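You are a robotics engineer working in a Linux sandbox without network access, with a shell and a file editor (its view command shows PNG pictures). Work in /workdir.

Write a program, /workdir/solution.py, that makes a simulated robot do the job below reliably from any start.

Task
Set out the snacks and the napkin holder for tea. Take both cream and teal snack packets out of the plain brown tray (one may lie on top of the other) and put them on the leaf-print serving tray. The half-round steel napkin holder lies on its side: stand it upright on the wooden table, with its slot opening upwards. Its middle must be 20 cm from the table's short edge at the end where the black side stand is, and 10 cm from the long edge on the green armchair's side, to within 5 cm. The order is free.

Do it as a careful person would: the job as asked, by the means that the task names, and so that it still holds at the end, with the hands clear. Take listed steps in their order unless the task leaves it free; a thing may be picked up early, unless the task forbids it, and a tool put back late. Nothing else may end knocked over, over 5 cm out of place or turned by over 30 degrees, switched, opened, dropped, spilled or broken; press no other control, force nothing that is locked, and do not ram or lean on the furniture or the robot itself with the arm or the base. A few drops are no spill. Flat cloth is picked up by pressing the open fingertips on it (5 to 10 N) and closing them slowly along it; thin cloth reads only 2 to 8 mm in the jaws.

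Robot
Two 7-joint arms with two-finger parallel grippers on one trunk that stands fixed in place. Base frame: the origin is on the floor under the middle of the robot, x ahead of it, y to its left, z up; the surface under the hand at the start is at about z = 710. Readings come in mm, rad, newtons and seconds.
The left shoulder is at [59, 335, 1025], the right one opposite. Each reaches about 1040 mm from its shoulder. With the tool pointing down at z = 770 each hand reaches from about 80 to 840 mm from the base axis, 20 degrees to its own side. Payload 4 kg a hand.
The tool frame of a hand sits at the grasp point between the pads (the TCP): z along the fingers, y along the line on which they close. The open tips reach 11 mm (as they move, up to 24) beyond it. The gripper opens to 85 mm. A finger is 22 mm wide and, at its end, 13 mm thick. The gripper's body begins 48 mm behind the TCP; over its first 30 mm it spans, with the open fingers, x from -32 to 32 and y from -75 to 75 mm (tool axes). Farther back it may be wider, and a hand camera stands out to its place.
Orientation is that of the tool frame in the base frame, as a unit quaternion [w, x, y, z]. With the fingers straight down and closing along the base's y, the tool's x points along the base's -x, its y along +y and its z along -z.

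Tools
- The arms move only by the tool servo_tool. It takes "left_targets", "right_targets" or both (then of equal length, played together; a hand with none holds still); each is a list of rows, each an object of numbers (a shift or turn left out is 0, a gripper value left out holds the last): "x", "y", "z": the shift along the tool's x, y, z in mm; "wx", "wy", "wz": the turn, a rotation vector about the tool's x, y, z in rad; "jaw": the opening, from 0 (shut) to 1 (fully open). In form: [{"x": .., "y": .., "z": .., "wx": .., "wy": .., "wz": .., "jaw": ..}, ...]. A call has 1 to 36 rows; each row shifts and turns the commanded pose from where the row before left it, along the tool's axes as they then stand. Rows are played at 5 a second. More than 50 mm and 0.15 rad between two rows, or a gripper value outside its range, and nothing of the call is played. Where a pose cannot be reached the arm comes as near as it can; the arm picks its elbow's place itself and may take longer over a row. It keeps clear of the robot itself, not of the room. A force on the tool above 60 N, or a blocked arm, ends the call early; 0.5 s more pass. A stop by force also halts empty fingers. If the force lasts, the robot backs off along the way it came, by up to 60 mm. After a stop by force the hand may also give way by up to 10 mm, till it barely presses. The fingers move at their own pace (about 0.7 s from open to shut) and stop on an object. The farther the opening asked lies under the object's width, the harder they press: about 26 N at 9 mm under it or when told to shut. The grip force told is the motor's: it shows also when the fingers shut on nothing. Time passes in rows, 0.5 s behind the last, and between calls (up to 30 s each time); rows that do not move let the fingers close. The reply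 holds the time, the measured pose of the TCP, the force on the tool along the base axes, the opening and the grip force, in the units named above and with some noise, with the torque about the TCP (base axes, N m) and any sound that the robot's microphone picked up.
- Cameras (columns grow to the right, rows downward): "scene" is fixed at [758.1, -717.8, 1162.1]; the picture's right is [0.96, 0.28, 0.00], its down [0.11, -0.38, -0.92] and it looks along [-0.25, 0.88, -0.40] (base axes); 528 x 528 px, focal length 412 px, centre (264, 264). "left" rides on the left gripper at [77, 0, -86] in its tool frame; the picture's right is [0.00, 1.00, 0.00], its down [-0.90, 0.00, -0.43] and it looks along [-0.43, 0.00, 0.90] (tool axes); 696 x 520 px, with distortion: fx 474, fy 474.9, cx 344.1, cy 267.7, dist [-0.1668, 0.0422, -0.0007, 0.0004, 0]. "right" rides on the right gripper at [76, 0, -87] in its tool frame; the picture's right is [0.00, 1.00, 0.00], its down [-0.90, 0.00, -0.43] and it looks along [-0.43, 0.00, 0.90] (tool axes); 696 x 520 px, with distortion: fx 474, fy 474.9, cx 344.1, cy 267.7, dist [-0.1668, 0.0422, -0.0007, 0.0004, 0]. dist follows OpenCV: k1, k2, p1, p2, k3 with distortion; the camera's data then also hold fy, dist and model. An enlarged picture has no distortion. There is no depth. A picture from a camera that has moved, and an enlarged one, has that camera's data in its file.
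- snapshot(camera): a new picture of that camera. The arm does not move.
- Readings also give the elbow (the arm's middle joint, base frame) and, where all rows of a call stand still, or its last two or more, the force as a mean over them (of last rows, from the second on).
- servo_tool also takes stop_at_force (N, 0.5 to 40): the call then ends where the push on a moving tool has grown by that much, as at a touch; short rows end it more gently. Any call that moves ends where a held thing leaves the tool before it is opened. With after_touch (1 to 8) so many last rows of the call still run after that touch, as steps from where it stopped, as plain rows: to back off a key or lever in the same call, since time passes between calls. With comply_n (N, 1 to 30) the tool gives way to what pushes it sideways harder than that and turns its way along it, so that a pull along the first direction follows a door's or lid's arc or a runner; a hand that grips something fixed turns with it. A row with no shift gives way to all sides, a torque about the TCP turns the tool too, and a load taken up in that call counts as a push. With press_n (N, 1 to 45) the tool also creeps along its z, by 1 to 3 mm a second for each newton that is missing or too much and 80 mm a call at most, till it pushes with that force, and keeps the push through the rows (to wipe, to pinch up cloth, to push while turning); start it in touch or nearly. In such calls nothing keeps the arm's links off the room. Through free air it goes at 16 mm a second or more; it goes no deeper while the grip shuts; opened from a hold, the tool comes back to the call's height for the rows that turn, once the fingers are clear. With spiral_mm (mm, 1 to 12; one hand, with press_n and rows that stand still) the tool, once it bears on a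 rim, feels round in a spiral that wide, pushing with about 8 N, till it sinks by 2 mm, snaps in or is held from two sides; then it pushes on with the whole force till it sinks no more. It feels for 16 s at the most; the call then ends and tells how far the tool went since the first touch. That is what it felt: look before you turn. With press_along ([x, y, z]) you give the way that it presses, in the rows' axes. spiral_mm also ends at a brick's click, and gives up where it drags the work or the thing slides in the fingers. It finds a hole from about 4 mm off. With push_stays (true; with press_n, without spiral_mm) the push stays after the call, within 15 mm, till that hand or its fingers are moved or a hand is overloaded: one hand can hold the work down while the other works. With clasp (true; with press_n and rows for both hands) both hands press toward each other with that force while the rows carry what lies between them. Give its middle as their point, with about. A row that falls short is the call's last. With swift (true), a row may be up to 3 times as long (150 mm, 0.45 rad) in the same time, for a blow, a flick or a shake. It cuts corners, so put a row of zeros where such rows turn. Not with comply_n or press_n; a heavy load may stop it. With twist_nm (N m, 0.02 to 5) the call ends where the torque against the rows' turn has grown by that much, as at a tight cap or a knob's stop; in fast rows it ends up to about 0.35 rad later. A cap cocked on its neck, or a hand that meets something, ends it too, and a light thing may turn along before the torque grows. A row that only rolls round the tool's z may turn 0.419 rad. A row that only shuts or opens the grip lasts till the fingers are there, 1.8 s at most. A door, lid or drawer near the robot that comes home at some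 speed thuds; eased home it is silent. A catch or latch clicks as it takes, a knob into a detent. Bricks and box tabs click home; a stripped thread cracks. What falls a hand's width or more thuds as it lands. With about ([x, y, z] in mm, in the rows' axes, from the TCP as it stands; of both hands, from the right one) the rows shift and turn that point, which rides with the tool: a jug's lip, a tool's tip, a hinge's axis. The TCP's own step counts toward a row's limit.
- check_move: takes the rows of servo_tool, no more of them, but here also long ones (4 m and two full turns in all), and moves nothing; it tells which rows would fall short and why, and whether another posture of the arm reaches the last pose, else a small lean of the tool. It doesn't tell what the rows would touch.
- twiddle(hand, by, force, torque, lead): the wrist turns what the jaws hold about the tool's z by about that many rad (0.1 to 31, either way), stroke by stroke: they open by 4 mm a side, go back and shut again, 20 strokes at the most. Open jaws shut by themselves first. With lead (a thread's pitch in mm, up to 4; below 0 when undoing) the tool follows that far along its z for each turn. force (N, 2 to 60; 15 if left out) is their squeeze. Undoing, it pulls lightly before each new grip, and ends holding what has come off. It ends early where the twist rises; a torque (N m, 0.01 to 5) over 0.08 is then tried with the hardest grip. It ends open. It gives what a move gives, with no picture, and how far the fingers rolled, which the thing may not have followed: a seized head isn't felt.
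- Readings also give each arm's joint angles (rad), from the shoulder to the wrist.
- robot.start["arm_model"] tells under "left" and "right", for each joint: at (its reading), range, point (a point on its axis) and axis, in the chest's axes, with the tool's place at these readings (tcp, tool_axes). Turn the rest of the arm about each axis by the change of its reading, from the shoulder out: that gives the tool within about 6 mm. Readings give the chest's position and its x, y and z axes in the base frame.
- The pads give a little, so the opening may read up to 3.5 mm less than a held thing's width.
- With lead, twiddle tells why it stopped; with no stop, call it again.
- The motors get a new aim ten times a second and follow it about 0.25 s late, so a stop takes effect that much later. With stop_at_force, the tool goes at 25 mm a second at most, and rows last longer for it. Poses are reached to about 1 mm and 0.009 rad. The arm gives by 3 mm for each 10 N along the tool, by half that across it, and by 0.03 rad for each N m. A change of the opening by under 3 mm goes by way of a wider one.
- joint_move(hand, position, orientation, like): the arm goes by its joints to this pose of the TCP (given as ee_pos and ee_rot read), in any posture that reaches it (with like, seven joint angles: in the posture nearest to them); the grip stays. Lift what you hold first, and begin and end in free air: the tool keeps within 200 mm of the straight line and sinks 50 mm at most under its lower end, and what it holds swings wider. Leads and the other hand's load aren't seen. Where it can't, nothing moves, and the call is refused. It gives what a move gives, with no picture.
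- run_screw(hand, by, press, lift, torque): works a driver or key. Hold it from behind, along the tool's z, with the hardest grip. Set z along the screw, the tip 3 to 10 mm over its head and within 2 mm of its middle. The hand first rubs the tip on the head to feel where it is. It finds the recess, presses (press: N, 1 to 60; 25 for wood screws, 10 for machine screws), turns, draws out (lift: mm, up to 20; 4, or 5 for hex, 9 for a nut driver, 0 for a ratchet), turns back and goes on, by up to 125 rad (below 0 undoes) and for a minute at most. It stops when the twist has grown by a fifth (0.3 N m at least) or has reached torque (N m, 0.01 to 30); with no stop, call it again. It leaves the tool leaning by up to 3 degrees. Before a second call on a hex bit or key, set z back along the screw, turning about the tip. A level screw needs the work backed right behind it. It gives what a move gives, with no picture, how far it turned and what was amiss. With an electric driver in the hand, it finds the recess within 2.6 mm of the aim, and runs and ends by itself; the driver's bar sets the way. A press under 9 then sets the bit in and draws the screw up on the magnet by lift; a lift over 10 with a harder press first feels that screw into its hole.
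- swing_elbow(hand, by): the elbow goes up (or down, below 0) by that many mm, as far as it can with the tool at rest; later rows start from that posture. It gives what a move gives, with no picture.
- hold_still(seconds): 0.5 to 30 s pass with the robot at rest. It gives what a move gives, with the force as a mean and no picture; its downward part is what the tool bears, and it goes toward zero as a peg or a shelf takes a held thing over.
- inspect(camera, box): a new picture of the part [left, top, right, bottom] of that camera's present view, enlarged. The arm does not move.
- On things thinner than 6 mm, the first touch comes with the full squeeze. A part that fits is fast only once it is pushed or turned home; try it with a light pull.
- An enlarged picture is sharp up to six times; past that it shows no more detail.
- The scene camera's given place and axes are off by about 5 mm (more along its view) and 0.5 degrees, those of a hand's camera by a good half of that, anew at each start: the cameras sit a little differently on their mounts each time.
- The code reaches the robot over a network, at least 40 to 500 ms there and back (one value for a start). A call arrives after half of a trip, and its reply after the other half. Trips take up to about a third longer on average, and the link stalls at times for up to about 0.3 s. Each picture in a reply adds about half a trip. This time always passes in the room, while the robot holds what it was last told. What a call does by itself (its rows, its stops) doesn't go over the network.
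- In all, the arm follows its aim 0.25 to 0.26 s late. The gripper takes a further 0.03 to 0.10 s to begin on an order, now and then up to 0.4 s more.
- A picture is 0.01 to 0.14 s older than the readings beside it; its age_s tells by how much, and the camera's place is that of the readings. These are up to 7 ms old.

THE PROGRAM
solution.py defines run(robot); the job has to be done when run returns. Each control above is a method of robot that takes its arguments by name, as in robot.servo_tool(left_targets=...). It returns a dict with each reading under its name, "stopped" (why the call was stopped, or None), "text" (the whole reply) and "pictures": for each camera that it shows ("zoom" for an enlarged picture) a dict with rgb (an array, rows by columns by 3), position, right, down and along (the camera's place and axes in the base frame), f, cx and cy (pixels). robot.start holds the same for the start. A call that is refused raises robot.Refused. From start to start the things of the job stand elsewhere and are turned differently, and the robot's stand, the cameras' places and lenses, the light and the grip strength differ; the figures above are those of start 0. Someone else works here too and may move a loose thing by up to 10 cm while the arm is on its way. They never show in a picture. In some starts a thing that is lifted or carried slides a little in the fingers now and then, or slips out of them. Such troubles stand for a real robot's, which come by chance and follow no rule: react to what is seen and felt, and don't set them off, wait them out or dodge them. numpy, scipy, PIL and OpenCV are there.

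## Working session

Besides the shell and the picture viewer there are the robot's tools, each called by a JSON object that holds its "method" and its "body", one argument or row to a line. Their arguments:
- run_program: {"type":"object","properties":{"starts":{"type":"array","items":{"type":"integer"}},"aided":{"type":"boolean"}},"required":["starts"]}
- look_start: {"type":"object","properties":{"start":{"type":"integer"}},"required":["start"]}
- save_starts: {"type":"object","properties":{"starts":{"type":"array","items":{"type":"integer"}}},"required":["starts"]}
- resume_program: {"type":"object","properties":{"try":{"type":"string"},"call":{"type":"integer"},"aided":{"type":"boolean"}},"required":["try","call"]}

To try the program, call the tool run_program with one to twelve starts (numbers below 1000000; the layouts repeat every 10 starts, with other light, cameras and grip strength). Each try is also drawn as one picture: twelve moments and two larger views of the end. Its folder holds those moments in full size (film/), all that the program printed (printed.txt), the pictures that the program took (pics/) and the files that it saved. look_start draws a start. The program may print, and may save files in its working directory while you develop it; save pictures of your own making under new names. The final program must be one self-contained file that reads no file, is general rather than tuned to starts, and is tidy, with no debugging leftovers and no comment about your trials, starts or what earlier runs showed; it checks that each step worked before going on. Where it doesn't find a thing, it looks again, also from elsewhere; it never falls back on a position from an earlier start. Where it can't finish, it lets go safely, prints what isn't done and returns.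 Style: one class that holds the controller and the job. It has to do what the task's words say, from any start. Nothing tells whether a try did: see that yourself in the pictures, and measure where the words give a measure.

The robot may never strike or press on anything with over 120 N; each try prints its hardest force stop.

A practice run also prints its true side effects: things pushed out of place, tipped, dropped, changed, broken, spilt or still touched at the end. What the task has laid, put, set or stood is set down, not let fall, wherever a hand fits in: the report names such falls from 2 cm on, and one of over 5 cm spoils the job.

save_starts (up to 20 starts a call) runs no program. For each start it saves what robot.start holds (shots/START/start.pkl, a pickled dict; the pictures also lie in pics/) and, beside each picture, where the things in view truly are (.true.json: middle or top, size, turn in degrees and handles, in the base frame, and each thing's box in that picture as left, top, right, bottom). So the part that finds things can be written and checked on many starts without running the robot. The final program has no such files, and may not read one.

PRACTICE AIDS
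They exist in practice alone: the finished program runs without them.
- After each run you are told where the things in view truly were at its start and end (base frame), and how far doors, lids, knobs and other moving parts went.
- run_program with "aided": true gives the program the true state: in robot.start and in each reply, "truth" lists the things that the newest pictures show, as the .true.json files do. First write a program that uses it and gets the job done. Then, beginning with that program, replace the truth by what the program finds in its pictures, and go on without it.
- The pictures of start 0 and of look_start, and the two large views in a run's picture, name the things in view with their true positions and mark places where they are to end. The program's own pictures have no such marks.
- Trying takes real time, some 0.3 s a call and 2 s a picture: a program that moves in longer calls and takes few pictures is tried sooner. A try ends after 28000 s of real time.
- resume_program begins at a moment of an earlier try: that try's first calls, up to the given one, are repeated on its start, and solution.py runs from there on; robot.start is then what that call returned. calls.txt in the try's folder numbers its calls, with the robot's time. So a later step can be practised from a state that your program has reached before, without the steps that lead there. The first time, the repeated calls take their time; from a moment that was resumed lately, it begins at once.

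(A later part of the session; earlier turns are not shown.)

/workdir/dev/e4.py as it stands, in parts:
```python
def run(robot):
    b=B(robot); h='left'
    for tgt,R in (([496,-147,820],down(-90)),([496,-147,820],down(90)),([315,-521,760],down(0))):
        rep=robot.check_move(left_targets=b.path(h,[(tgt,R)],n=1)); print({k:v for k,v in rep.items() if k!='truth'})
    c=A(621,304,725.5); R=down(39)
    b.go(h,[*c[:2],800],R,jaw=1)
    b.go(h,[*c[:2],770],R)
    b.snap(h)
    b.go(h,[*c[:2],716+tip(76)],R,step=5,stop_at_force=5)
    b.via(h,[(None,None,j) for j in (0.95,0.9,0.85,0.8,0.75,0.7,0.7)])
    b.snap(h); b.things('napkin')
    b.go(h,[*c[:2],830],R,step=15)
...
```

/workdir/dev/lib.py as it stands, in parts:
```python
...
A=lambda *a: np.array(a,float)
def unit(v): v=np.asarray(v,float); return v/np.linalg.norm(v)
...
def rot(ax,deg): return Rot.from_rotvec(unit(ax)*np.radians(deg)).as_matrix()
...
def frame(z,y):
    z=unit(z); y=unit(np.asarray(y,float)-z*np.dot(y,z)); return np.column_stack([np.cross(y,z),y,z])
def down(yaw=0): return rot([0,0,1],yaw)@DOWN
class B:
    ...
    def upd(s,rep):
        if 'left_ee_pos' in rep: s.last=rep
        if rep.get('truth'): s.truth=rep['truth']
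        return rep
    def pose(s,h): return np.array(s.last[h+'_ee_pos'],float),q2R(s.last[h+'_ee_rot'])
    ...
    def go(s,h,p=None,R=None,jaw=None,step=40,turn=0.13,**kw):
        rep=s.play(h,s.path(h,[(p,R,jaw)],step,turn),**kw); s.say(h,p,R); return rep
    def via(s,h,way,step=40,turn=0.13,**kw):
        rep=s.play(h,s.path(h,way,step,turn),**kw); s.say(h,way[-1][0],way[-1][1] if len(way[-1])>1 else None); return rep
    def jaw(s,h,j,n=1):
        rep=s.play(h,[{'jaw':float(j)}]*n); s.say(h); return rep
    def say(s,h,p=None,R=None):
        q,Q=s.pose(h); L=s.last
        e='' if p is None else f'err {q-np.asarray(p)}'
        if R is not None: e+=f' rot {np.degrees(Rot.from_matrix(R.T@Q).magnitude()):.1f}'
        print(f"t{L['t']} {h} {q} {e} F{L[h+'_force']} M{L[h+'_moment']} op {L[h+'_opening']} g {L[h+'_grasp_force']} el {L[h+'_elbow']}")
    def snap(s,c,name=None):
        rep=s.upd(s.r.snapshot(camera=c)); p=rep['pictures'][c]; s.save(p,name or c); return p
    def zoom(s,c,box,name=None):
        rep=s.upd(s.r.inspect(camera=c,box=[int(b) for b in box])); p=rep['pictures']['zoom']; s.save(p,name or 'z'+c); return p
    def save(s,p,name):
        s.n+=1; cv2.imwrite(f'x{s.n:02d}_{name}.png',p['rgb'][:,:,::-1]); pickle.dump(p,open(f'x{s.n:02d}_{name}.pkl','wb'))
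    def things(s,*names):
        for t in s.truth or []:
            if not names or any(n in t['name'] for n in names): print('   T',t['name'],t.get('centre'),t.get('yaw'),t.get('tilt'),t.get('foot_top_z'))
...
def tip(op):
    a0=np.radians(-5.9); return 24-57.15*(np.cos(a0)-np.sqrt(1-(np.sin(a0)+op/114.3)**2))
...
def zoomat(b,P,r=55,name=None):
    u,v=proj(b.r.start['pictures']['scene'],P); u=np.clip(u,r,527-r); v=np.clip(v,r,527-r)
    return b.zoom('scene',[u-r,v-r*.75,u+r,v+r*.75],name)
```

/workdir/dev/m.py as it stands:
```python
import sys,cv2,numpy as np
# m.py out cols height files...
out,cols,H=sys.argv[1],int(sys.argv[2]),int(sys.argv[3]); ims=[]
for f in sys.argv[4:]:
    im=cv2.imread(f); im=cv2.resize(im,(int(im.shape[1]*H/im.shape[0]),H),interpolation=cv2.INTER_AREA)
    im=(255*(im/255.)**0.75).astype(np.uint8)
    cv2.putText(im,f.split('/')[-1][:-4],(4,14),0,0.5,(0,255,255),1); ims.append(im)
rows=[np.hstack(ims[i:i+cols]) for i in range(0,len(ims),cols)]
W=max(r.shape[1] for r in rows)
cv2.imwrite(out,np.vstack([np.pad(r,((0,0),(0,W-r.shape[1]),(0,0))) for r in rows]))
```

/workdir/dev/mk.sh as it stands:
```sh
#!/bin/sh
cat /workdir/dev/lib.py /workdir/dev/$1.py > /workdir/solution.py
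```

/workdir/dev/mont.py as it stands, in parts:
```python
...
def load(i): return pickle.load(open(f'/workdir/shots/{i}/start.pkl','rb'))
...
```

{"method": "run_program", "body": {
  "starts": [0],
  "aided": true
}}

```text
start 0: the program ran to its end; ended at 40 s after 39 calls; force stops 0; side effects: napkin holder was dropped, not set down; napkin holder was let fall 6 cm into its place; picture: runs/005_start0/film.png
truly, at the start (base frame, mm): snack packet middle [661.0, 178.0, 742.0], turned 89.0 degrees; serving tray top [436.0, -147.0, 713.0], turned -179.0 degrees; snack packet middle [661.0, 177.0, 723.0], turned 90.0 degrees; napkin holder middle [621.0, 304.0, 725.0], turned 39.0 degrees; leaf-print serving tray middle [436.0, -147.0, 718.0], turned -179.0 degrees; brown tray middle [722.0, 230.0, 731.0], turned -90.0 degrees; tea cup middle [776.0, 232.0, 743.0], turned 10.0 degrees; tea cup middle [824.0, 205.0, 743.0], turned 80.0 degrees; tea cup middle [820.0, 277.0, 743.0], turned -92.0 degrees
truly, at the end (base frame, mm): snack packet middle [661.0, 178.0, 742.0], turned 89.0 degrees; serving tray top [436.0, -147.0, 713.0], turned -179.0 degrees; snack packet middle [661.0, 177.0, 723.0], turned 90.0 degrees; napkin holder middle [646.0, -161.0, 733.0], turned -179.0 degrees; leaf-print serving tray middle [436.0, -147.0, 718.0], turned -179.0 degrees; brown tray middle [722.0, 230.0, 731.0], turned -90.0 degrees; tea cup middle [776.0, 232.0, 743.0], turned 10.0 degrees; tea cup middle [824.0, 205.0, 743.0], turned 80.0 degrees; tea cup middle [820.0, 277.0, 743.0], turned -92.0 degrees; tea cup middle [866.0, 251.0, 743.0], turned 87.0 degrees; placemat middle [707.0, -525.0, 710.0]
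-0.5 -0.7  0.5]
 [ 0.5 -0.7 -0.5]]
right hand would fall short: row 1 (row 1: joint 4, 7 at its end (1 is at the shoulder); short by 32.0 mm and 0.506 rad; another posture of the arm reaches the last pose)
t15.1 right [ 465.7 -306.   966.8] err [15.7 44.  16.8] rot 21.0 F[0.0, 0.5, -0.1] M[0.0, 0.02, 0.01] op 51.1 g 0.0 el [389.8, -573.1, 1125.9]
t15.9 right [ 464.9 -301.1  962.5] err [-49.3 -98.2 109.6] rot 102.4 F[0.1, -0.5, -0.9] M[-0.01, -0.01, 0.05] op 51.1 g 0.1 el [392.9, -568.4, 1119.6]
t19.1 left [619.2   0.4 830.1] err [-0.8  0.4  0.1] rot 0.5 F[0.7, 0.1, -0.4] M[-0.04, 0.05, 0.01] op 75.7 g 25.6 el [379.9, 174.7, 1248.0]
t21.7 left [ 640.8 -146.6  802.6] err [ 0.8  0.6 -0.2] rot 0.3 F[0.4, -0.2, -1.6] M[-0.01, 0.02, -0.01] op 75.7 g 25.2 el [441.0, 250.7, 1184.6]
[0.22, 1.183, -0.475, 1.061, -0.469, 0.689, -0.019] [-0.583, 1.353, -2.129, 1.777, 1.251, 2.051, 3.058]
   T napkin holder [640.0, -151.0, 798.0] -180.0 45 [763.0, 834.0]
t22.9 right [ 465.8 -297.6  960.1] err [-126.2 -149.7  162.2] rot 101.0 F[0.3, 0.1, 0.3] M[0.01, -0.01, -0.01] op 51.1 g 0.0 el [396.2, -565.8, 1120.7]
t25.3 right [ 465.8 -297.8  960.2]  F[-0.5, 1.0, -0.3] M[-0.01, 0.02, -0.03] op 7.6 g 0.1 el [396.2, -565.8, 1120.7]
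t25.3 left [ 640.4 -146.9  802.4]  F[-0.3, 0.2, -1.6] M[-0.01, -0.02, 0.0] op 75.7 g 25.1 el [443.4, 253.8, 1188.3]
t26.3 left [ 640.6 -147.2  802.7]  F[-0.2, -0.2, 0.3] M[0.01, 0.0, -0.01] op 85.2 g 0.1 el [443.4, 253.8, 1188.3]
t27.9 left [639.1 -79.1 873. ] err [-0.9  0.2  2.3] rot 0.2 F[-0.1, -0.2, 0.5] M[0.02, 0.0, 0.01] op 85.2 g 0.0 el [414.5, 302.7, 1246.7]
   T napkin holder [646.0, -161.0, 733.0] -179.0 90 [710.0, 755.0]
t30.8 left [550.5 201.1 948. ] err [ 0.5  1.1 -2. ] rot 0.4 F[0.2, 0.5, 0.0] M[-0.03, 0.0, 0.0] op 85.2 g 0.0 el [286.3, 323.7, 1378.3]
t31.6 right [ 466.4 -296.7  958.9] err [-366.8 -136.1  188.9] rot 123.7 F[-0.6, 0.3, 0.0] M[-0.01, -0.01, -0.01] op 7.6 g 0.0 el [395.2, -567.1, 1119.7]
t36.6 right [ 468.  -293.3  947.2] err [-365.2 -132.7  212.2] rot 120.9 F[-0.1, 0.4, 0.4] M[0.0, -0.01, 0.01] op 7.6 g 0.2 el [403.2, -557.6, 1111.3]
   T napkin holder [646.0, -161.0, 733.0] -179.0 90 [710.0, 755.0]
t39.2 right [ 468.1 -293.2  947.5]  F[0.0, -0.6, 0.0] M[-0.03, 0.0, 0.0] op 50.9 g 0.1 el [403.3, -556.5, 1112.7]
t40.0 right [ 467.5 -292.3  946.4] err [-282.9 -113.1  116.5] rot 120.2 F[0.1, -0.7, 0.4] M[-0.01, 0.03, -0.01] op 50.9 g 0.0 el [403.3, -557.4, 1114.5]
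   T napkin holder [646.0, -161.0, 733.0] -179.0 90 [710.0, 755.0]
```

```bash
cd /workdir; d=$(ls -d runs/* | tail -1); head -26 $d/printed.txt | cut -c1-700; python3 dev/m.py dev/v.png 4 330 $d/x*.png
```

```text
{'stopped': None, 'text': 'left hand would fall short: row 1 (row 1: the arm would meet the other arm; short by 110.0 mm and 0.419 rad; no clear posture reaches the last pose from here; it does with the tool turned by [-0.192, -0.192, 0.0] rad about the base axes)', 'left hand would fall short': 'row 1 (row 1: the arm would meet the other arm; short by 110.0 mm and 0.419 rad; no clear posture reaches the last pose from here; it does with the tool turned by [-0.192, -0.192, 0.0] rad about the base axes)', 'pictures': {}}
{'stopped': None, 'text': 'left hand would fall short: row 1 (row 1: the arm would meet the other arm; short by 108.0 mm and 0.419 rad; no clear posture reaches the last pose from here; it does with the tool turned by [-0.192, -0.192, 0.0] rad about the base axes)', 'left hand would fall short': 'row 1 (row 1: the arm would meet the other arm; short by 108.0 mm and 0.419 rad; no clear posture reaches the last pose from here; it does with the tool turned by [-0.192, -0.192, 0.0] rad about the base axes)', 'pictures': {}}
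{'stopped': None, 'text': 'left hand would fall short: row 1 (row 1: the arm would meet the other arm; short by 467.0 mm and 0.0 rad; no clear posture reaches the last pose from here)', 'left hand would fall short': 'row 1 (row 1: the arm would meet the other arm; short by 467.0 mm and 0.0 rad; no clear posture reaches the last pose from here)', 'pictures': {}}
t2.3 left [621.9 304.  798.6] err [ 0.9  0.  -1.4] rot 0.3 F[-0.8, 0.4, -0.2] M[-0.04, -0.01, 0.02] op 85.3 g 0.2 el [384.3, 415.8, 1277.0]
t3.3 left [621.1 304.4 771.2] err [0.1 0.4 1.2] rot 0.3 F[0.3, 0.3, -1.0] M[0.0, 0.02, -0.01] op 85.3 g 0.1 el [394.1, 417.1, 1266.7]
t5.9 left [620.5 303.6 731.6] err [-0.5 -0.4  1.2] rot 0.4 F[0.3, -0.1, 0.1] M[0.0, -0.05, -0.01] op 85.3 g 0.0 el [408.0, 416.4, 1245.1]
t8.6 left [620.4 303.8 731.3]  F[-0.6, -0.1, -0.6] M[0.03, -0.09, -0.02] op 75.7 g 25.1 el [408.0, 416.4, 1245.1]
   T napkin holder [621.0, 305.0, 726.0] 39.0 90 [714.0, 737.0]
t10.8 left [621.6 304.1 830.3] err [0.6 0.1 0.3] rot 0.4 F[0.0, -0.2, -1.0] M[0.01, 0.04, -0.02] op 75.7 g 25.4 el [372.4, 415.0, 1296.2]
t11.9 left [621.5 303.8 829.4]  F[-0.3, 0.2, -1.1] M[0.01, 0.01, 0.03] op 75.7 g 25.7 el [372.0, 413.2, 1294.6]
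   T napkin holder [622.0, 304.0, 824.0] 39.0 89 [812.0, 836.0]
RL [[ 1.   0.   0. ]
 [ 0.  -0.7 -0.7]
 [ 0.   0.7 -0.7]]
RR [[ 0.7  0.   0.7]
 [-0.5 -0.7  0.5]
 [ 0.5 -0.7 -0.5]]
right hand would fall short: row 1 (row 1: joint 4, 7 at its end (1 is at the shoulder); short by 32.0 mm and 0.506 rad; another posture of the arm reaches the last pose)
t15.1 right [ 465.7 -306.   966.8] err [15.7 44.  16.8] rot 21.0 F[0.0, 0.5, -0.1] M[0.0, 0.02, 0.01] op 51.1 g 0.0 el [389.8, -573.1, 1125.9]
t15.9 right [ 464.9 -301.1  962.5] err [-49.3 -98.2 109.6] rot 102.4 F[0.1, -0.5, -0.9] M[-0.01, -0.01, 0.05] op 51.1 g 0.1 el [392.9, -568.4, 1119.6]
t19.1 left [619.2   0.4 830.1] err [-0.8  0.4  0.1] rot 0.5 F[0.7, 0.1, -0.4] M[-0.04, 0.05, 0.01] op 75.7 g 25.6 el [379.9, 174.7, 1248.0]
t21.7 left [ 640.8 -146.6  802.6] err [ 0.8  0.6 -0.2] rot 0.3 F[0.4, -0.2, -1.6] M[-0.01, 0.02, -0.01] op 75.7 g 25.2 el [441.0, 250.7, 1184.6]
[0.22, 1.183, -0.475, 1.061, -0.469, 0.689, -0.019] [-0.583, 1.353, -2.129, 1.777, 1.251, 2.051, 3.058]
   T napkin holder [640.0, -151.0, 798.0] -180.0 45 [763.0, 834.0]
t22.9 right [ 465.8 -297.6  960.1] err [-126.2 -149.7  162.2] rot 101.0 F[0.3, 0.1, 0.3] M[0.01, -0.01, -0.01] op 51.1 g 0.0 el [396.2, -565.8, 1120.7]
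t25.3 right [ 465.8 -297.8  960.2]  F[-0.5, 1.0, -0.3] M[-0.01, 0.02, -0.03] op 7.6 g 0.1 el [396.2, -565.8, 1120.7]
```

View /workdir/dev/v.png

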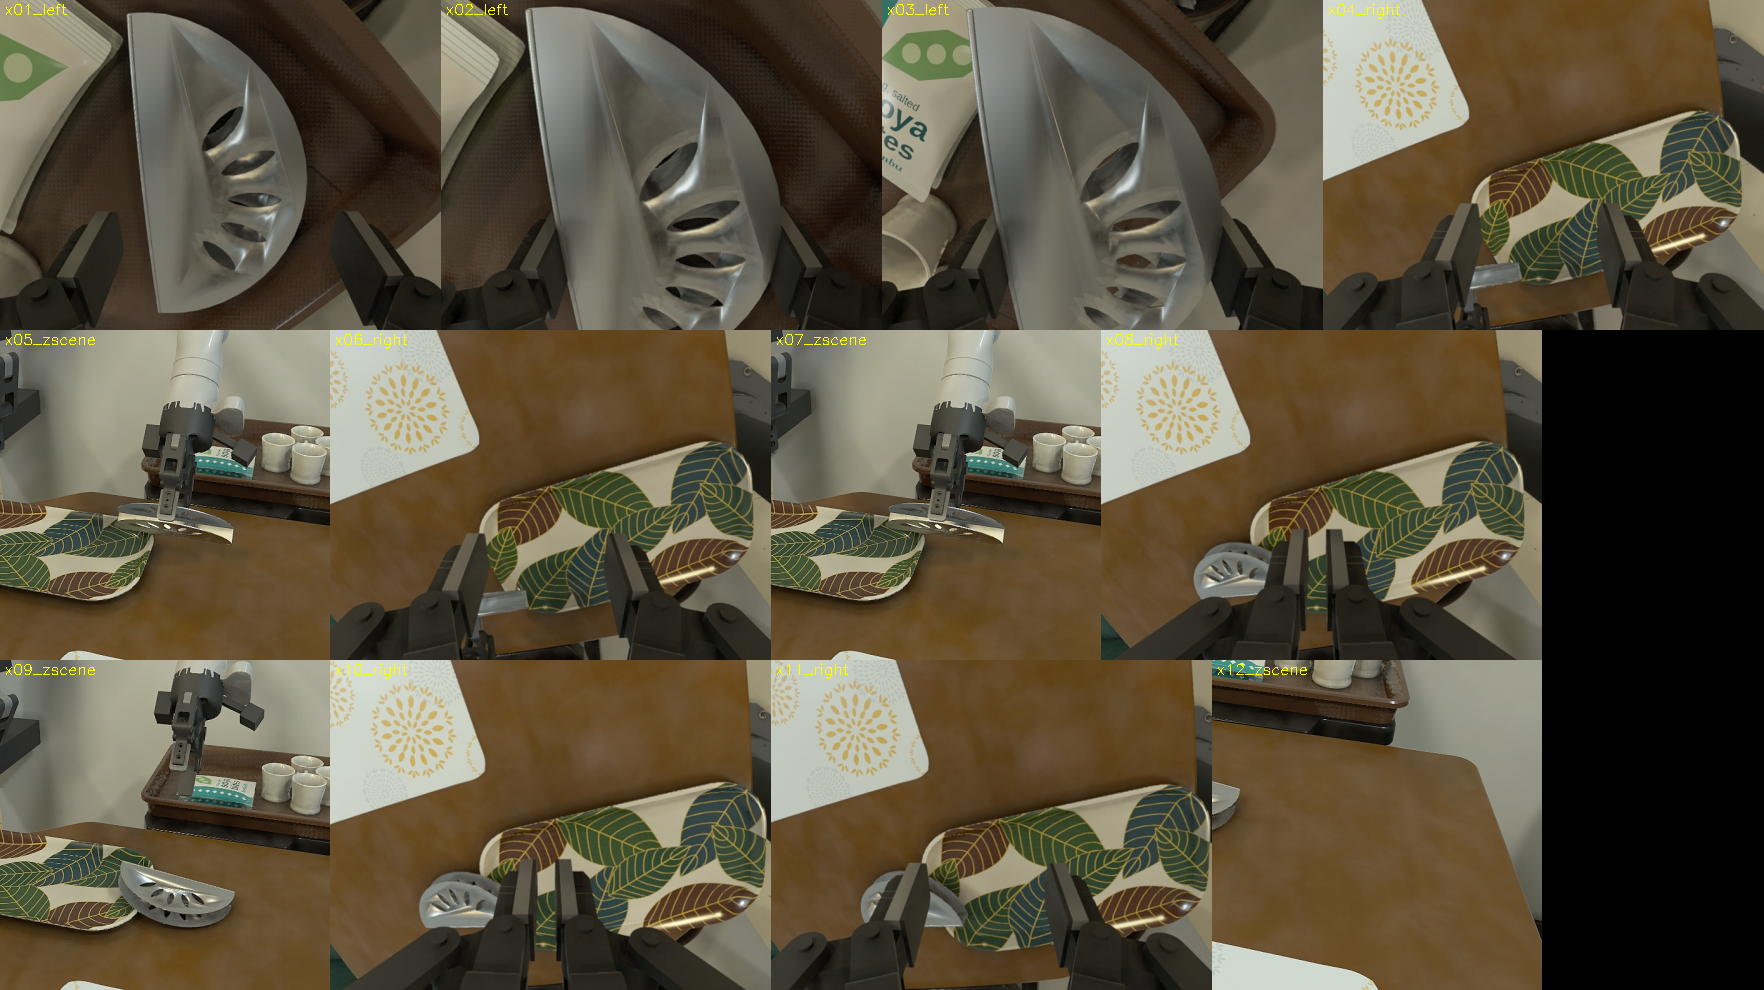

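```bash
cd /workdir; cat >> dev/lib.py <<'E'
def att(yaw,tilt=0,az=0):
    return rot([-np.sin(np.radians(az)),np.cos(np.radians(az)),0],-tilt)@down(yaw)
def split(R,h):
    z=R[:,2]; ax=np.cross([0,0,-1],z); n=np.linalg.norm(ax)
    sw=ax/n*np.arctan2(n,-z[2]) if n>1e-9 else np.zeros(3)
    Y=Rot.from_rotvec(-sw).as_matrix()@R
    yaw=np.degrees(np.arctan2(-Y[0,1],Y[1,1])); mid=120 if h=='left' else -120
    return sw,(yaw-mid+180)%360-180+mid
def sweep(b,h,p,R,jaw=None):
    p0,R0=b.pose(h); s0,y0=split(R0,h); s1,y1=split(R,h); p=np.asarray(p,float)
    n=int(max(1,np.ceil(np.hypot(np.radians(y1-y0),np.linalg.norm(s1-s0))/0.13),np.ceil(np.linalg.norm(p-p0)/40)))
    return [(p0+(p-p0)*t,Rot.from_rotvec(s0+(s1-s0)*t).as_matrix()@down(y0+(y1-y0)*t),jaw) for t in np.arange(1,n+1)/n]
def fly(b,h,p,R,jaw=None):
    rep=b.via(h,sweep(b,h,p,R,jaw),step=49,turn=0.149); print('    q',b.last[h+'_joint angles'])
    assert np.linalg.norm(b.pose(h)[0]-p)<15, rep['text']
E
cat > dev/kin.py <<'E'
from lib import *
from scipy.optimize import least_squares
S=pickle.load(open('/workdir/shots/0/start.pkl','rb'))
def fk(h,q):
    m=S['arm_model'][h]; R=np.eye(3); t=np.zeros(3); pts=[]
    for a,p,d in zip(m['axis'],m['point'],np.array(q)-m['at']):
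        pts.append(R@p+t); Q=Rot.from_rotvec(unit(a)*d).as_matrix(); t=t+R@(p-Q@p); R=R@Q
    c=A(0,0,1024.8)
    return R@m['tcp']+t+c, R@np.array(m['tool_axes']).T, np.array(pts)+c
def ik(h,p,R,q0,ez=1400):
    m=S['arm_model'][h]; rg=np.array(m['range'])
    def f(q):
        P,Q,pts=fk(h,q); return np.r_[P-p,300*Rot.from_matrix(Q@R.T).as_rotvec(),(pts[3,2]-ez)*0.003,0.3*(q-q0)[:6]]
    r=least_squares(f,np.clip(q0,rg[:,0]+1e-3,rg[:,1]-1e-3),bounds=(rg[:,0],rg[:,1])); return r.x,np.linalg.norm(r.fun[:6]),fk(h,r.x)[2][3]
if __name__=='__main__':
  np.set_printoptions(precision=2)
  for roll in (45,60):
   for az in (0,-20,20):
    for C in (A(700,-130,790),A(640,-130,790)):
      s=np.radians(roll); Z=rot([0,0,1],az)
      u=Z@A(1,0,0); v=Z@A(0,-np.cos(s),np.sin(s)); w=np.cross(u,v); w*=np.sign(w[2])
      RL=frame(-w,v); ph=np.radians(45); zr=u*np.sin(ph)-v*np.cos(ph); RR=frame(zr,-w); G=C-48*u-3*v
      print(roll,az,C,'yaws',split(RL,'left')[1].round(),split(RR,'right')[1].round())
      for h,p,R in (('left',C,RL),('right',G,RR),('right',G-zr*100,RR)):
        q0=np.array(S['arm_model'][h]['at']); q0[6]-=np.pi
        print('   ',h,*ik(h,p,R,q0))
E
cd dev; python3 kin.py | cut -c1-130 | sed 's/[0-9.]*e-0[0-9]/0/' | head -24
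python3 - <<'E'
from lib import *
p=pickle.load(open('../runs/002_start0/x03_left.pkl','rb'))
def ray(p,u,v):
    x=cv2.undistortPoints(np.array([[[u,v]]],float),np.array([[p['f'],0,p['cx']],[0,p['fy'],p['cy']],[0,0,1]]),p['dist'])[0,0]
    return p['along']+x[0]*p['right']+x[1]*p['down']
for u,v,z in ((432,50,0),(446,50,100)):
    d=ray(p,u,v); print(p['position']+d*(z-p['position'][2])/d[2])
E
```

```text
45 0 [ 700. -130.  790.] yaws 180.0 -199.0
    left [ 0.24  1.31 -0.41  0.75 -0.45  0.9  -0.05] 0.004662504977149907 [ 455.9   240.83 1136.09]
    right [-0.1   1.03 -0.31  2.07  0.42 -0.86 -0.71] 0.0032400422027937057 [ 417.01 -372.44 1243.48]
    right [-0.33  0.9  -0.42  2.32  0.46 -0.9  -0.59] 0.0032542337253659917 [ 369.3  -441.   1287.66]
45 0 [ 640. -130.  790.] yaws 180.0 -199.0
    left [ 0.21  1.18 -0.44  1.09 -0.54  0.69  0.06] 0.0024957107276707873 [ 441.71  256.64 1186.03]
    right [-0.08  1.03 -0.29  2.25  0.36 -1.05 -0.63] 0.003971995737255456 [ 418.21 -363.51 1243.07]
    right [-0.31  0.93 -0.39  2.52  0.42 -1.11 -0.5 ] 0.004467502040443519 [ 377.4  -436.78 1279.63]
45 -20 [ 700. -130.  790.] yaws 160.0 -219.0
    left [ 0.38  1.59  2.19  0.03 -2.97  1.53 -0.  ] 16.330077399850627 [ 456.34  188.35 1012.59]
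    right [ 0.32  1.   -0.12  2.1  -0.18 -1.01 -0.83] 0.00334099065076868 [ 395.95 -222.74 1254.38]
    right [ 0.34  0.85 -0.16  2.39 -0.23 -1.17 -0.85] 0.003648687318127354 [ 360.41 -231.15 1302.38]
45 -20 [ 640. -130.  790.] yaws 160.0 -219.0
    left [ 0.27  1.37 -0.41  0.59 -0.41  1.22  0.14] 0.007137756863875288 [ 458.3   225.62 1111.63]
    right [ 0.41  1.   -0.1   2.27 -0.23 -1.19 -0.89] 0.0040021461201450855 [ 386.55 -194.24 1252.85]
    right [-0.23  1.65 -1.4   2.53 -0.4  -1.96  0.34] 2.290983160712719 [ 466.33 -436.2   996.23]
45 20 [ 700. -130.  790.] yaws 200.0 -179.0
    left [ 0.2   1.18 -0.51  1.14 -0.39  0.39 -0.3 ] 0.0023812330909992532 [ 441.97  259.27 1186.59]
    right [-0.35  1.08 -0.4   1.84  1.26 -0.63 -1.1 ] 0.002655486334981492 [ 405.35 -462.2  1225.65]
    right [-0.94  1.3  -1.11  1.97  0.28  0.01  0.25] 0.005212897730283822 [ 291.82 -660.96 1142.62]
45 20 [ 640. -130.  790.] yaws 200.0 -179.0
    left [ 0.13  1.14 -0.65  1.39 -0.13  0.18 -0.5 ] 0.0025139849100357867 [ 438.45  287.3  1203.81]
    right [-0.4   1.06 -0.43  2.04  1.08 -0.68 -0.83] 0.002818696066239867 [ 394.78 -478.82 1231.83]
    right [-0.7   0.95 -0.55  2.17  1.34 -0.6  -0.94] 0.0022567478951624406 [ 314.92 -554.21 1273.48]
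[143.9 495.2   0. ]
[189.1 504.  100. ]
```

```bash
cd /workdir; cat > dev/e5.py <<'E'
def run(robot):
    b=B(robot); h='left'
    c=A(621,304,725.5); R=down(39)
    s=np.radians(45); Z=rot([0,0,1],8)
    u=Z@A(1,0,0); v=Z@A(0,-np.cos(s),np.sin(s)); w=np.cross(u,v); w*=np.sign(w[2])
    C=A(690,-120,795)
    RL=frame(-w,v)
    ph=np.radians(45); zr=u*np.sin(ph)-v*np.cos(ph)
    RR=frame(zr,-w)
    G=C-48*u-3*v
    fly(b,'right',[560,-280,930],down(-170),jaw=0.6)
    fly(b,'right',G-zr*110,RR)
    b.go(h,[*c[:2],800],R,jaw=1)
    b.go(h,[*c[:2],755],R)
    b.go(h,[*c[:2],716+tip(76)],R,step=5,stop_at_force=5)
    b.via(h,[(None,None,j) for j in (0.9,0.8,0.7)])
    b.go(h,[*c[:2],810],R,step=15)
    fly(b,h,[630,60,810],down(120))
    fly(b,h,C+w*4,RL)
    b.snap('right'); zoomat(b,C+[0,0,40],130); b.things('napkin')
    b.go('right',G,RR,step=10,stop_at_force=5)
    b.snap('right'); zoomat(b,C+[0,0,40],130)
    b.via('right',[(None,None,j) for j in (0.5,0.4,0.3,0.2,0.1,0.1)]); b.say(h)
    assert b.last['right_opening']>15
    b.jaw(h,1)
    b.go(h,C+w*100,RL,step=20)
    b.snap('right'); zoomat(b,C+[0,0,40],130); b.things('napkin')
    fly(b,h,[550,200,950],down(130))
    u=unit([821,185,0]); v=A(0,0,1); w=np.cross(v,u); zr=u*np.sin(ph)-v*np.cos(ph)
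    RR=frame(zr,-w); G=A(880,-150,710+38)-48*u-3*v
    fly(b,'right',G+[0,0,25],RR)
    b.go('right',G-[0,0,10],RR,step=3,stop_at_force=4)
    b.snap('right'); b.things('napkin')
    b.via('right',[(None,None,j) for j in (0.25,0.3,0.4,0.5,0.6)])
    b.go('right',G-zr*120,RR,step=20,jaw=1)
    b.snap('right'); b.zoom('scene',[330,280,528,480]); b.things('napkin')
    fly(b,'right',[800,-170,930],att(-167,25,13))
    b.snap('right'); 
    fly(b,'right',[720,-200,930],att(-90,25,13))
    b.snap('right'); 
    fly(b,'right',[720,-200,930],att(0,25,13))
    b.snap('right'); 
E
dev/mk.sh e5; cat > dev/last.sh <<'E'
#!/bin/sh
d=$(ls -d /workdir/runs/* | tail -1); head -${3:-0} $d/printed.txt | cut -c1-170; python3 /workdir/dev/m.py /workdir/dev/v.png ${1:-4} ${2:-330} $d/x*.png; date
E
chmod +x dev/last.sh
```

```text
(no output)
```

{"method": "run_program", "body": {
  "starts": [0],
  "aided": true
}}

```text
start 0: the program ran to its end; ended at 55 s after 33 calls; force stops 0; side effects: none; picture: runs/006_start0/film.png
truly, at the start (base frame, mm): snack packet middle [661.0, 178.0, 742.0], turned 89.0 degrees; serving tray top [436.0, -147.0, 713.0], turned -179.0 degrees; snack packet middle [661.0, 177.0, 723.0], turned 90.0 degrees; napkin holder middle [621.0, 304.0, 725.0], turned 39.0 degrees; leaf-print serving tray middle [436.0, -147.0, 718.0], turned -179.0 degrees; brown tray middle [722.0, 230.0, 731.0], turned -90.0 degrees; tea cup middle [776.0, 232.0, 743.0], turned 10.0 degrees; tea cup middle [824.0, 205.0, 743.0], turned 80.0 degrees; tea cup middle [820.0, 277.0, 743.0], turned -92.0 degrees
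truly, at the end (base frame, mm): snack packet middle [661.0, 178.0, 742.0], turned 89.0 degrees; serving tray top [436.0, -147.0, 713.0], turned -179.0 degrees; snack packet middle [661.0, 177.0, 723.0], turned 90.0 degrees; napkin holder middle [880.0, -150.0, 748.0], turned -167.0 degrees; brown tray middle [722.0, 230.0, 731.0], turned -90.0 degrees; tea cup middle [776.0, 232.0, 743.0], turned 10.0 degrees; tea cup middle [824.0, 205.0, 743.0], turned 80.0 degrees; tea cup middle [820.0, 277.0, 743.0], turned -92.0 degrees; leaf-print serving tray middle [436.0, -147.0, 718.0], turned -179.0 degrees; tea cup middle [866.0, 251.0, 743.0], turned 87.0 degrees; placemat middle [707.0, -525.0, 710.0]
, 1.028, -0.492, 0.654, -0.07]
   T napkin holder [689.0, -118.0, 794.0] -172.0 45 [759.0, 830.0]
t27.3 right [ 643.4 -124.   791.8] err [ 1.2  0.6 -1.1] rot 0.3 F[-0.3, -0.2, -0.4] M[0.0, 0.02, -0.04] op 51.4 g 0.0 el [390.4, -587.7, 1073.3]
t30.3 right [ 642.7 -124.2  792.9]  F[-0.8, 1.3, 1.6] M[-0.02, -0.02, -0.03] op 23.1 g 25.4 el [386.7, -588.8, 1074.4]
t30.3 left [ 688.9 -115.2  797.3]  F[0.5, -2.1, -3.6] M[0.01, 0.01, 0.15] op 75.6 g 25.0 el [445.4, 267.9, 1181.9]
t31.3 left [ 688.9 -114.1  797.5]  F[-0.2, -0.1, 0.4] M[-0.03, 0.01, 0.0] op 85.5 g 0.2 el [445.2, 267.7, 1178.1]
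t32.9 left [680.4 -51.8 866.3] err [ 0.2 -1.8  0.6] rot 0.3 F[-0.3, 0.2, -0.1] M[0.01, 0.03, 0.02] op 85.5 g 0.0 el [420.0, 313.5, 1238.3]
   T napkin holder [689.0, -118.0, 793.0] -172.0 45 [757.0, 828.0]
t36.1 left [549.3 201.7 950.8] err [-0.7  1.7  0.8] rot 0.6 F[0.2, -0.9, -0.4] M[0.03, 0.02, -0.03] op 85.5 g 0.1 el [283.2, 317.6, 1382.5]
    q [0.065, 0.562, -0.304, 1.436, 0.168, 1.162, 0.485]
t38.2 right [ 832.5 -162.2  772.1] err [-0.7 -1.6  2.1] rot 0.5 F[-0.2, 0.2, 0.3] M[-0.02, 0.05, 0.01] op 23.1 g 24.9 el [428.0, -294.4, 1227.5]
    q [0.112, 1.075, -0.188, 1.374, -0.85, -0.145, 0.977]
STOP stopped in row 12 (right hand): the force on the tool changed by as much as was asked; the commanded pose now lies on the row's line, as far along as the tool got
t41.2 right [ 834.2 -160.8  745.9] err [ 1.  -0.2 10.9] rot 0.2 F[-0.8, 0.2, 0.3] M[0.01, -0.06, 0.0] op 23.1 g 25.2 el [440.2, -306.1, 1202.7]
   T napkin holder [880.0, -150.0, 748.0] -167.0 0 [710.0, 786.0]
t43.5 right [ 834.1 -160.9  745.8]  F[-0.6, -0.6, 0.3] M[-0.01, 0.01, -0.01] op 50.9 g 0.0 el [440.2, -306.1, 1202.7]
t45.6 right [ 751.2 -178.9  830.7] err [0.8 0.3 0.8] rot 0.1 F[0.5, 0.0, 0.6] M[-0.03, -0.01, 0.01] op 84.8 g 0.1 el [377.6, -334.6, 1295.8]
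   T napkin holder [880.0, -150.0, 748.0] -167.0 0 [710.0, 786.0]
t48.1 right [ 800.9 -169.1  930.5] err [0.9 0.9 0.5] rot 0.1 F[-1.0, 1.5, 0.5] M[-0.08, -0.06, -0.01] op 84.8 g 0.1 el [368.9, -199.3, 1280.3]
    q [0.421, 0.909, 0.525, 0.967, -0.545, 0.937, 0.3]
t51.1 right [ 719.4 -200.1  929.1] err [-0.6 -0.1 -0.9] rot 0.3 F[0.0, 0.3, -0.4] M[-0.01, -0.04, 0.01] op 84.8 g 0.0 el [313.4, -259.8, 1357.8]
    q [0.295, 0.67, 0.192, 1.389, -0.232, 0.66, 1.553]
t54.5 right [ 720.4 -200.3  929.5] err [ 0.4 -0.3 -0.5] rot 0.3 F[0.0, 0.5, -0.2] M[-0.06, -0.02, -0.02] op 84.8 g 0.0 el [325.8, -317.8, 1351.7]
    q [0.068, 0.689, -0.208, 1.36, 0.195, 0.677, 2.815]
```

```bash
cd /workdir; dev/last.sh 4 330 16
```

```text
t5.2 right [ 560.  -280.7  929.9] err [ 0.  -0.7 -0.1] rot 0.1 F[0.0, 0.3, -0.7] M[0.0, 0.03, 0.02] op 51.4 g 0.2 el [282.0, -320.4, 1383.2]
    q [0.073, 0.557, -0.033, 1.485, 0.017, 1.1, 0.063]
t7.8 right [ 572.2 -189.2  847.9] err [-0.6  0.7  0. ] rot 0.3 F[0.3, -0.3, 0.2] M[0.0, 0.03, 0.07] op 51.4 g 0.0 el [313.0, -647.2, 1132.4]
    q [-0.883, 1.325, -1.189, 2.26, -0.232, -0.525, 0.618]
t9.8 left [622.8 303.8 802.9] err [ 1.8 -0.2  2.9] rot 0.3 F[-0.7, 0.5, 0.3] M[0.01, 0.03, -0.01] op 85.3 g 0.0 el [381.9, 415.8, 1281.6]
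t10.8 left [619.6 303.4 752.7] err [-1.4 -0.6 -2.3] rot 0.3 F[-0.5, 0.2, -0.1] M[0.02, 0.04, 0.0] op 85.3 g 0.0 el [398.7, 415.4, 1257.3]
t12.4 left [620.5 304.4 730.2] err [-0.5  0.4 -0.2] rot 0.3 F[-0.2, -1.8, -0.4] M[0.0, 0.01, 0.0] op 85.3 g 0.0 el [408.1, 414.2, 1244.6]
t14.1 left [619.9 304.7 730.3]  F[-0.1, 0.8, 0.5] M[0.06, -0.12, 0.05] op 75.6 g 24.4 el [409.2, 413.0, 1247.6]
t16.1 left [621.7 304.4 808.8] err [ 0.7  0.4 -1.2] rot 0.4 F[-0.2, 0.8, -0.7] M[-0.02, 0.03, 0.03] op 75.6 g 24.6 el [378.4, 417.5, 1281.8]
t18.9 left [629.5  58.9 810.3] err [-0.5 -1.1  0.3] rot 0.6 F[0.3, 0.7, -1.4] M[0.01, -0.01, 0.02] op 75.6 g 24.6 el [389.1, 211.1, 1257.9]
    q [0.365, 0.986, -0.185, 1.058, 0.176, 1.107, 0.508]
t21.8 left [ 689.  -114.2  797.2] err [-0.6  3.  -0.6] rot 0.5 F[-0.5, -0.3, -1.0] M[0.01, 0.0, -0.01] op 75.6 g 24.6 el [447.1, 267.2, 1177.2]
    q [0.178, 1.201, -0.45, 1.028, -0.492, 0.654, -0.07]
   T napkin holder [689.0, -118.0, 794.0] -172.0 45 [759.0, 830.0]
t27.3 right [ 643.4 -124.   791.8] err [ 1.2  0.6 -1.1] rot 0.3 F[-0.3, -0.2, -0.4] M[0.0, 0.02, -0.04] op 51.4 g 0.0 el [390.4, -587.7, 1073.3]
t30.3 right [ 642.7 -124.2  792.9]  F[-0.8, 1.3, 1.6] M[-0.02, -0.02, -0.03] op 23.1 g 25.4 el [386.7, -588.8, 1074.4]
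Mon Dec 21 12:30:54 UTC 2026
```

View /workdir/dev/v.png

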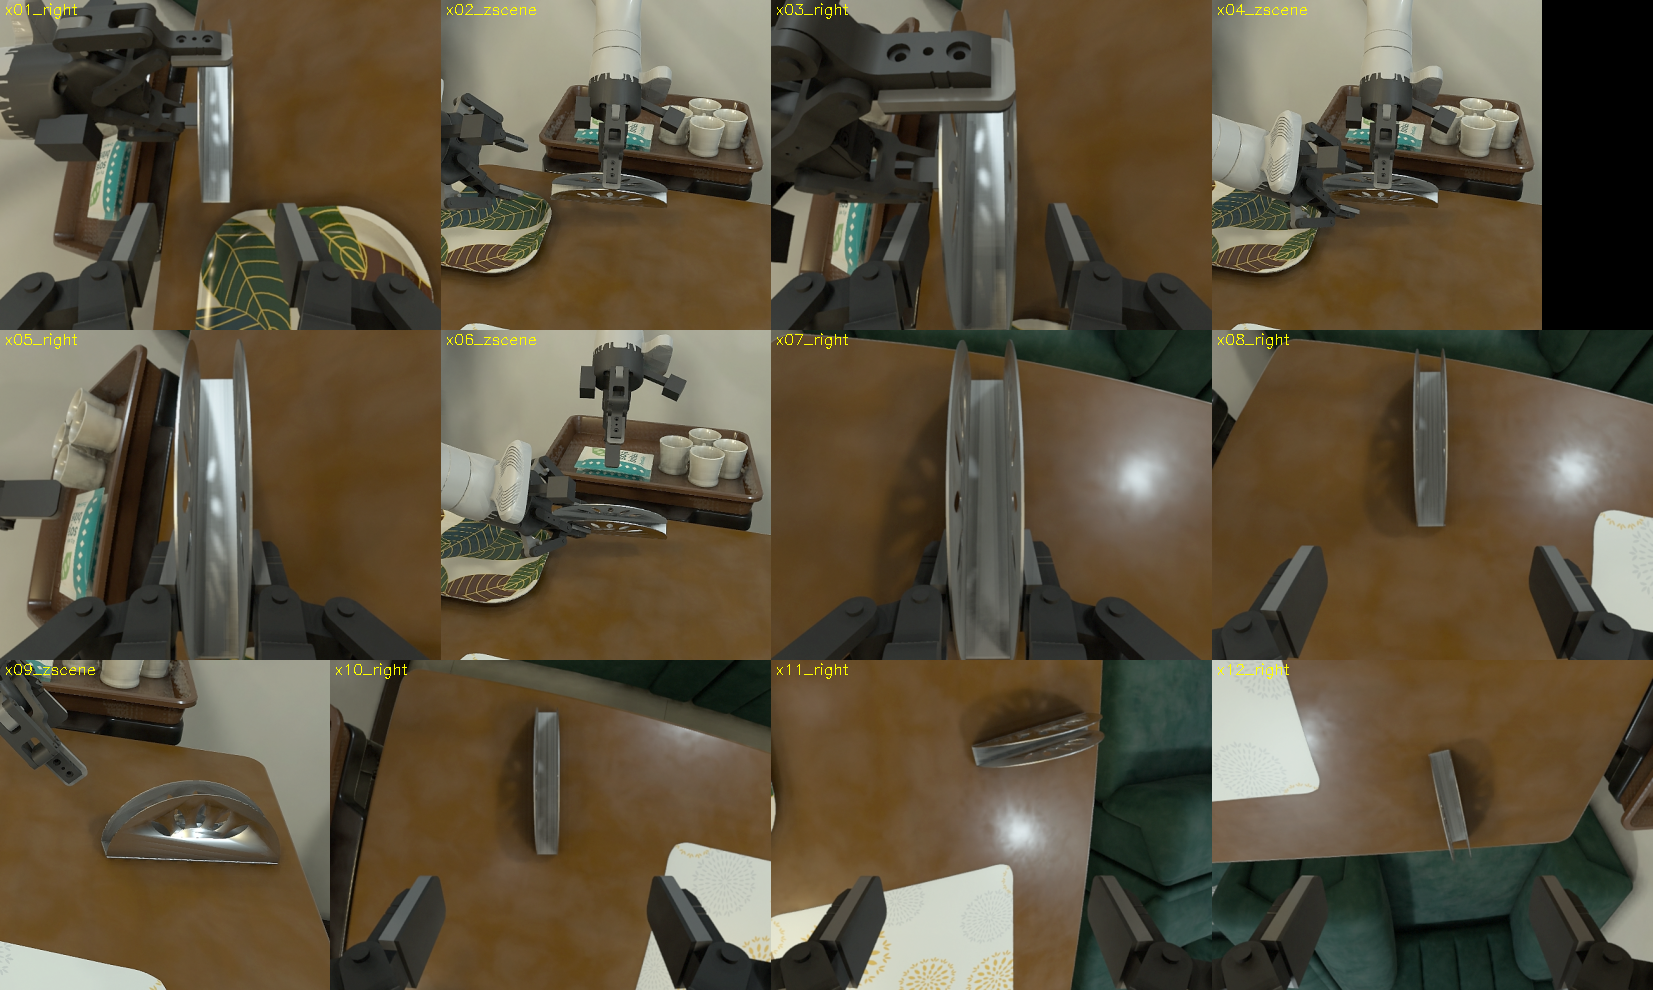

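```bash
cd /workdir; cat > dev/e6.py <<'E'
import json
SH={'left':A(59,335,1025),'right':A(59,-335,1025)}
class J(B):
    def say(s,*a): pass
    def play(s,h,rows,**kw):
        for i in range(0,len(rows),36):
            rep=s.upd(s.r.servo_tool(**{h+'_targets':rows[i:i+36]},**kw))
            if rep['stopped']:
                print(f"t{rep['t']} STOP",rep['stopped'][:90],s.pose(h)[0],rep[h+'_opening'])
                if 'left the tool' in rep['stopped']: raise RuntimeError('slip')
                break
        return rep
    def shot(s,c,name):
        rep=s.upd(s.r.snapshot(camera=c)); p=dict(rep['pictures'][c]); p['truth']=rep.get('truth'); p['tcp']=s.pose(c) if c!='scene' else None; p['op']=rep.get(c+'_opening')
        s.n+=1; pickle.dump(p,open(f'x{s.n:02d}_{name}.pkl','wb')); cv2.imwrite(f'x{s.n:02d}_{name}.png',p['rgb'][:,:,::-1])
        for t in s.truth:
            if 'centre' in t:
                k=t['name']; 
                if k in('napkin holder','leaf-print serving tray','brown tray'):
                    if k in s.T and np.linalg.norm(np.subtract(t['centre'],s.T[k]['centre']))>8 and k!='napkin holder': print('MOVED',k,s.T[k]['centre'],t['centre'],s.last['t'])
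                    s.T[k]=t
        print(f"t{s.last['t']} {name}",[(t['name'][:5],t['centre'],t.get('yaw'),t.get('tilt')) for t in s.truth if t['name'] in (('napkin holder',) if name[0]=='h' else ('snack packet',))],s.last.get(c+'_opening'),s.last.get(c+'_grasp_force'))
    def fly(s,h,p,R,jaw=None):
        way=sweep(s,h,p,R,jaw); s.via(h,way+[way[-1]]*2,step=49,turn=0.149)
        s.ey=max(s.ey,s.last['left_elbow'][1])
        if np.linalg.norm(s.pose(h)[0]-p)>15: print('SHORT',h,p,s.pose(h)[0],s.last['text'][:300]); raise RuntimeError('short')
    def nadir(s,h,cam):
        az=np.degrees(np.arctan2(*(cam-SH[h])[1::-1])); R=att(az+180,25,az); s.fly(h,cam-R@A(77,0,-86),R,jaw=1)
def run(robot):
    b=J(robot); b.T={}; b.ey=0
    try: job(b)
    except RuntimeError as e:
        print('FAIL',e); b.r.hold_still(seconds=1); b.shot('scene','p_fail'); b.shot('left','h_fail'); b.shot('right','h_fail')
    print('elbow y',b.ey)
def job(b):
    h='left'
    b.nadir('left',A(620,250,1130)); b.shot('left','p_survey')
    b.nadir('right',A(800,-100,1130)); b.shot('right','corner')
    b.nadir('right',A(420,-300,1230)); b.shot('right','tray')
    bt=A(*b.T['brown tray']['centre']); goal=A(bt[0]+158,bt[1]-380,710)
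    t=b.T['leaf-print serving tray']; tc=A(*t['centre'])
    def watch():
        cam=A(max(tc[0]+120,480),tc[1]-300,1100); al=unit(tc-cam)
        x=unit(A(0,0,-1)+al*al[2]); y=np.cross(x,al)
        R=np.column_stack([-.9026*x-.4305*al,y,-.4305*x+.9026*al]) if 0 else None
        d=unit(np.r_[(tc-cam)[:2],0]); az=np.degrees(np.arctan2(d[1],d[0])); off=np.degrees(np.arccos(-al[2]))
        R=att(az+180,off+25,az); b.fly('right',cam-R@A(77,0,-86),R)
    watch(); b.shot('right','watch')
    for k in range(2):
        b.shot(h,'p_look')
        def pk():
            P=[t['centre'] for t in b.truth if t['name']=='snack packet' and np.linalg.norm(A(*t['centre'])-tc)>200]; return A(*max(P,key=lambda c:c[2]))
        R=down(180); c=pk()
        b.fly(h,A(c[0]+20,c[1],860),R,jaw=1); b.shot(h,'p_near1'); c=pk()
        b.fly(h,A(c[0],c[1],810),R,jaw=1); b.shot(h,'p_near2'); c=pk()
        zt=max(c[2]-6,716); end=32
        b.go(h,[*c[:2],zt+tip(85)+20],R); b.go(h,[*c[:2],zt+tip(85)],R,step=5)
        b.via(h,[([*c[:2],zt+tip(o)],R,o/85) for o in np.linspace(80,end,9)]); print('  pinch',b.last['left_force'],b.last['left_grasp_force'])
        b.go(h,[*c[:2],805],R,step=12); b.shot(h,'p_held')
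        b.fly(h,A(560,-20,805),down(170))
        b.shot('right','watch')
        t=b.T['leaf-print serving tray']; tc=A(*t['centre']); ax=A(np.cos(np.radians(t['yaw'])),np.sin(np.radians(t['yaw'])),0)
        if ax@(tc-SH[h])<0: ax=-ax
        d=tc+ax*(60 if k==0 else -60); r=d-SH[h]; az=np.degrees(np.arctan2(r[1],r[0])); tilt=np.degrees(np.arcsin(max(0,np.hypot(*r[:2])-690)/310))
        yaw=(t['yaw']+90-(az+150)+90)%180-90+az+150
        R=att(yaw,tilt,az); print('  tilt',tilt,yaw)
        z=715+tip(end)*np.cos(np.radians(tilt))+25*np.sin(np.radians(tilt))
        b.fly(h,A(*d[:2],z+45),R); b.shot('right','watch')
        b.go(h,A(*d[:2],z),R,step=5,stop_at_force=4)
        p=b.pose(h)[0]
        b.via(h,[(p+A(0,0,(o-end)*.5*np.sin(np.radians(tilt))),R,o/85) for o in np.linspace(end+8,85,5)])
        b.go(h,p-R[:,2]*90,R,step=15)
        b.fly(h,A(560,-20,900),down(170))
        b.nadir('left',A(620,250,1130)); b.shot('right','p_watch')
    b.nadir('right',A(tc[0],tc[1],1130)); b.shot('right','p_tray')
    s=np.radians(45); Z=rot([0,0,1],8)
    u=Z@A(1,0,0); v=Z@A(0,-np.cos(s),np.sin(s)); w=np.cross(u,v); w*=np.sign(w[2])
    C=A(690,-120,800); RL=frame(-w,v); ph=np.radians(45); zr=u*np.sin(ph)-v*np.cos(ph); RR=frame(zr,-w); G=C-48*u-3*v
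    b.fly('right',[560,-280,930],down(-170),jaw=0.6); b.fly('right',G-zr*110,RR)
    b.shot(h,'h_look')
    for z in (860,800):
        t=b.T['napkin holder']; c=A(*t['centre']); R=down(t['yaw'])
        b.fly(h,A(*c[:2],z),R,jaw=1); b.shot(h,'h_near')
    t=b.T['napkin holder']; c=A(*t['centre']); R=down(t['yaw'])
    b.fly(h,A(*c[:2],760),R)
    b.go(h,[*c[:2],716+tip(76)],R,step=5,stop_at_force=5)
    b.via(h,[(None,None,j) for j in (0.9,0.8,0.7)])
    b.go(h,[*c[:2],800],R,step=15); b.shot(h,'h_held')
    b.fly(h,[630,60,800],down(120)); b.fly(h,C+w*4,RL); b.shot(h,'h_held'); b.shot('right','h_hand')
    b.go('right',G,RR,step=10,stop_at_force=5)
    b.via('right',[(None,None,j) for j in (0.5,0.4,0.3,0.2,0.1,0.1)])
    if b.last['right_opening']<15: raise RuntimeError('nogrip')
    b.jaw(h,1); b.go(h,C+w*100,RL,step=20); b.shot('right','h_held')
    u=unit([*(goal-SH['right'])[:2],0]); v=A(0,0,1); w=np.cross(v,u); zr=u*np.sin(ph)-v*np.cos(ph)
    RR=frame(zr,-w); G=goal+A(0,0,38)-48*u-3*v
    b.fly(h,[550,200,950],down(130))
    b.fly('right',G+[0,0,25],RR); b.shot('right','h_held')
    b.go('right',G-[0,0,10],RR,step=3,stop_at_force=4)
    b.via('right',[(None,None,j) for j in (0.3,0.4,0.5,0.6)])
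    b.go('right',G-zr*120,RR,step=20,jaw=1); b.shot('right','h_stood')
    b.nadir('right',A(800,-100,1130)); b.shot('right','h_corner'); print('goal',goal)
E
dev/mk.sh e6
```

```text
(no output)
```

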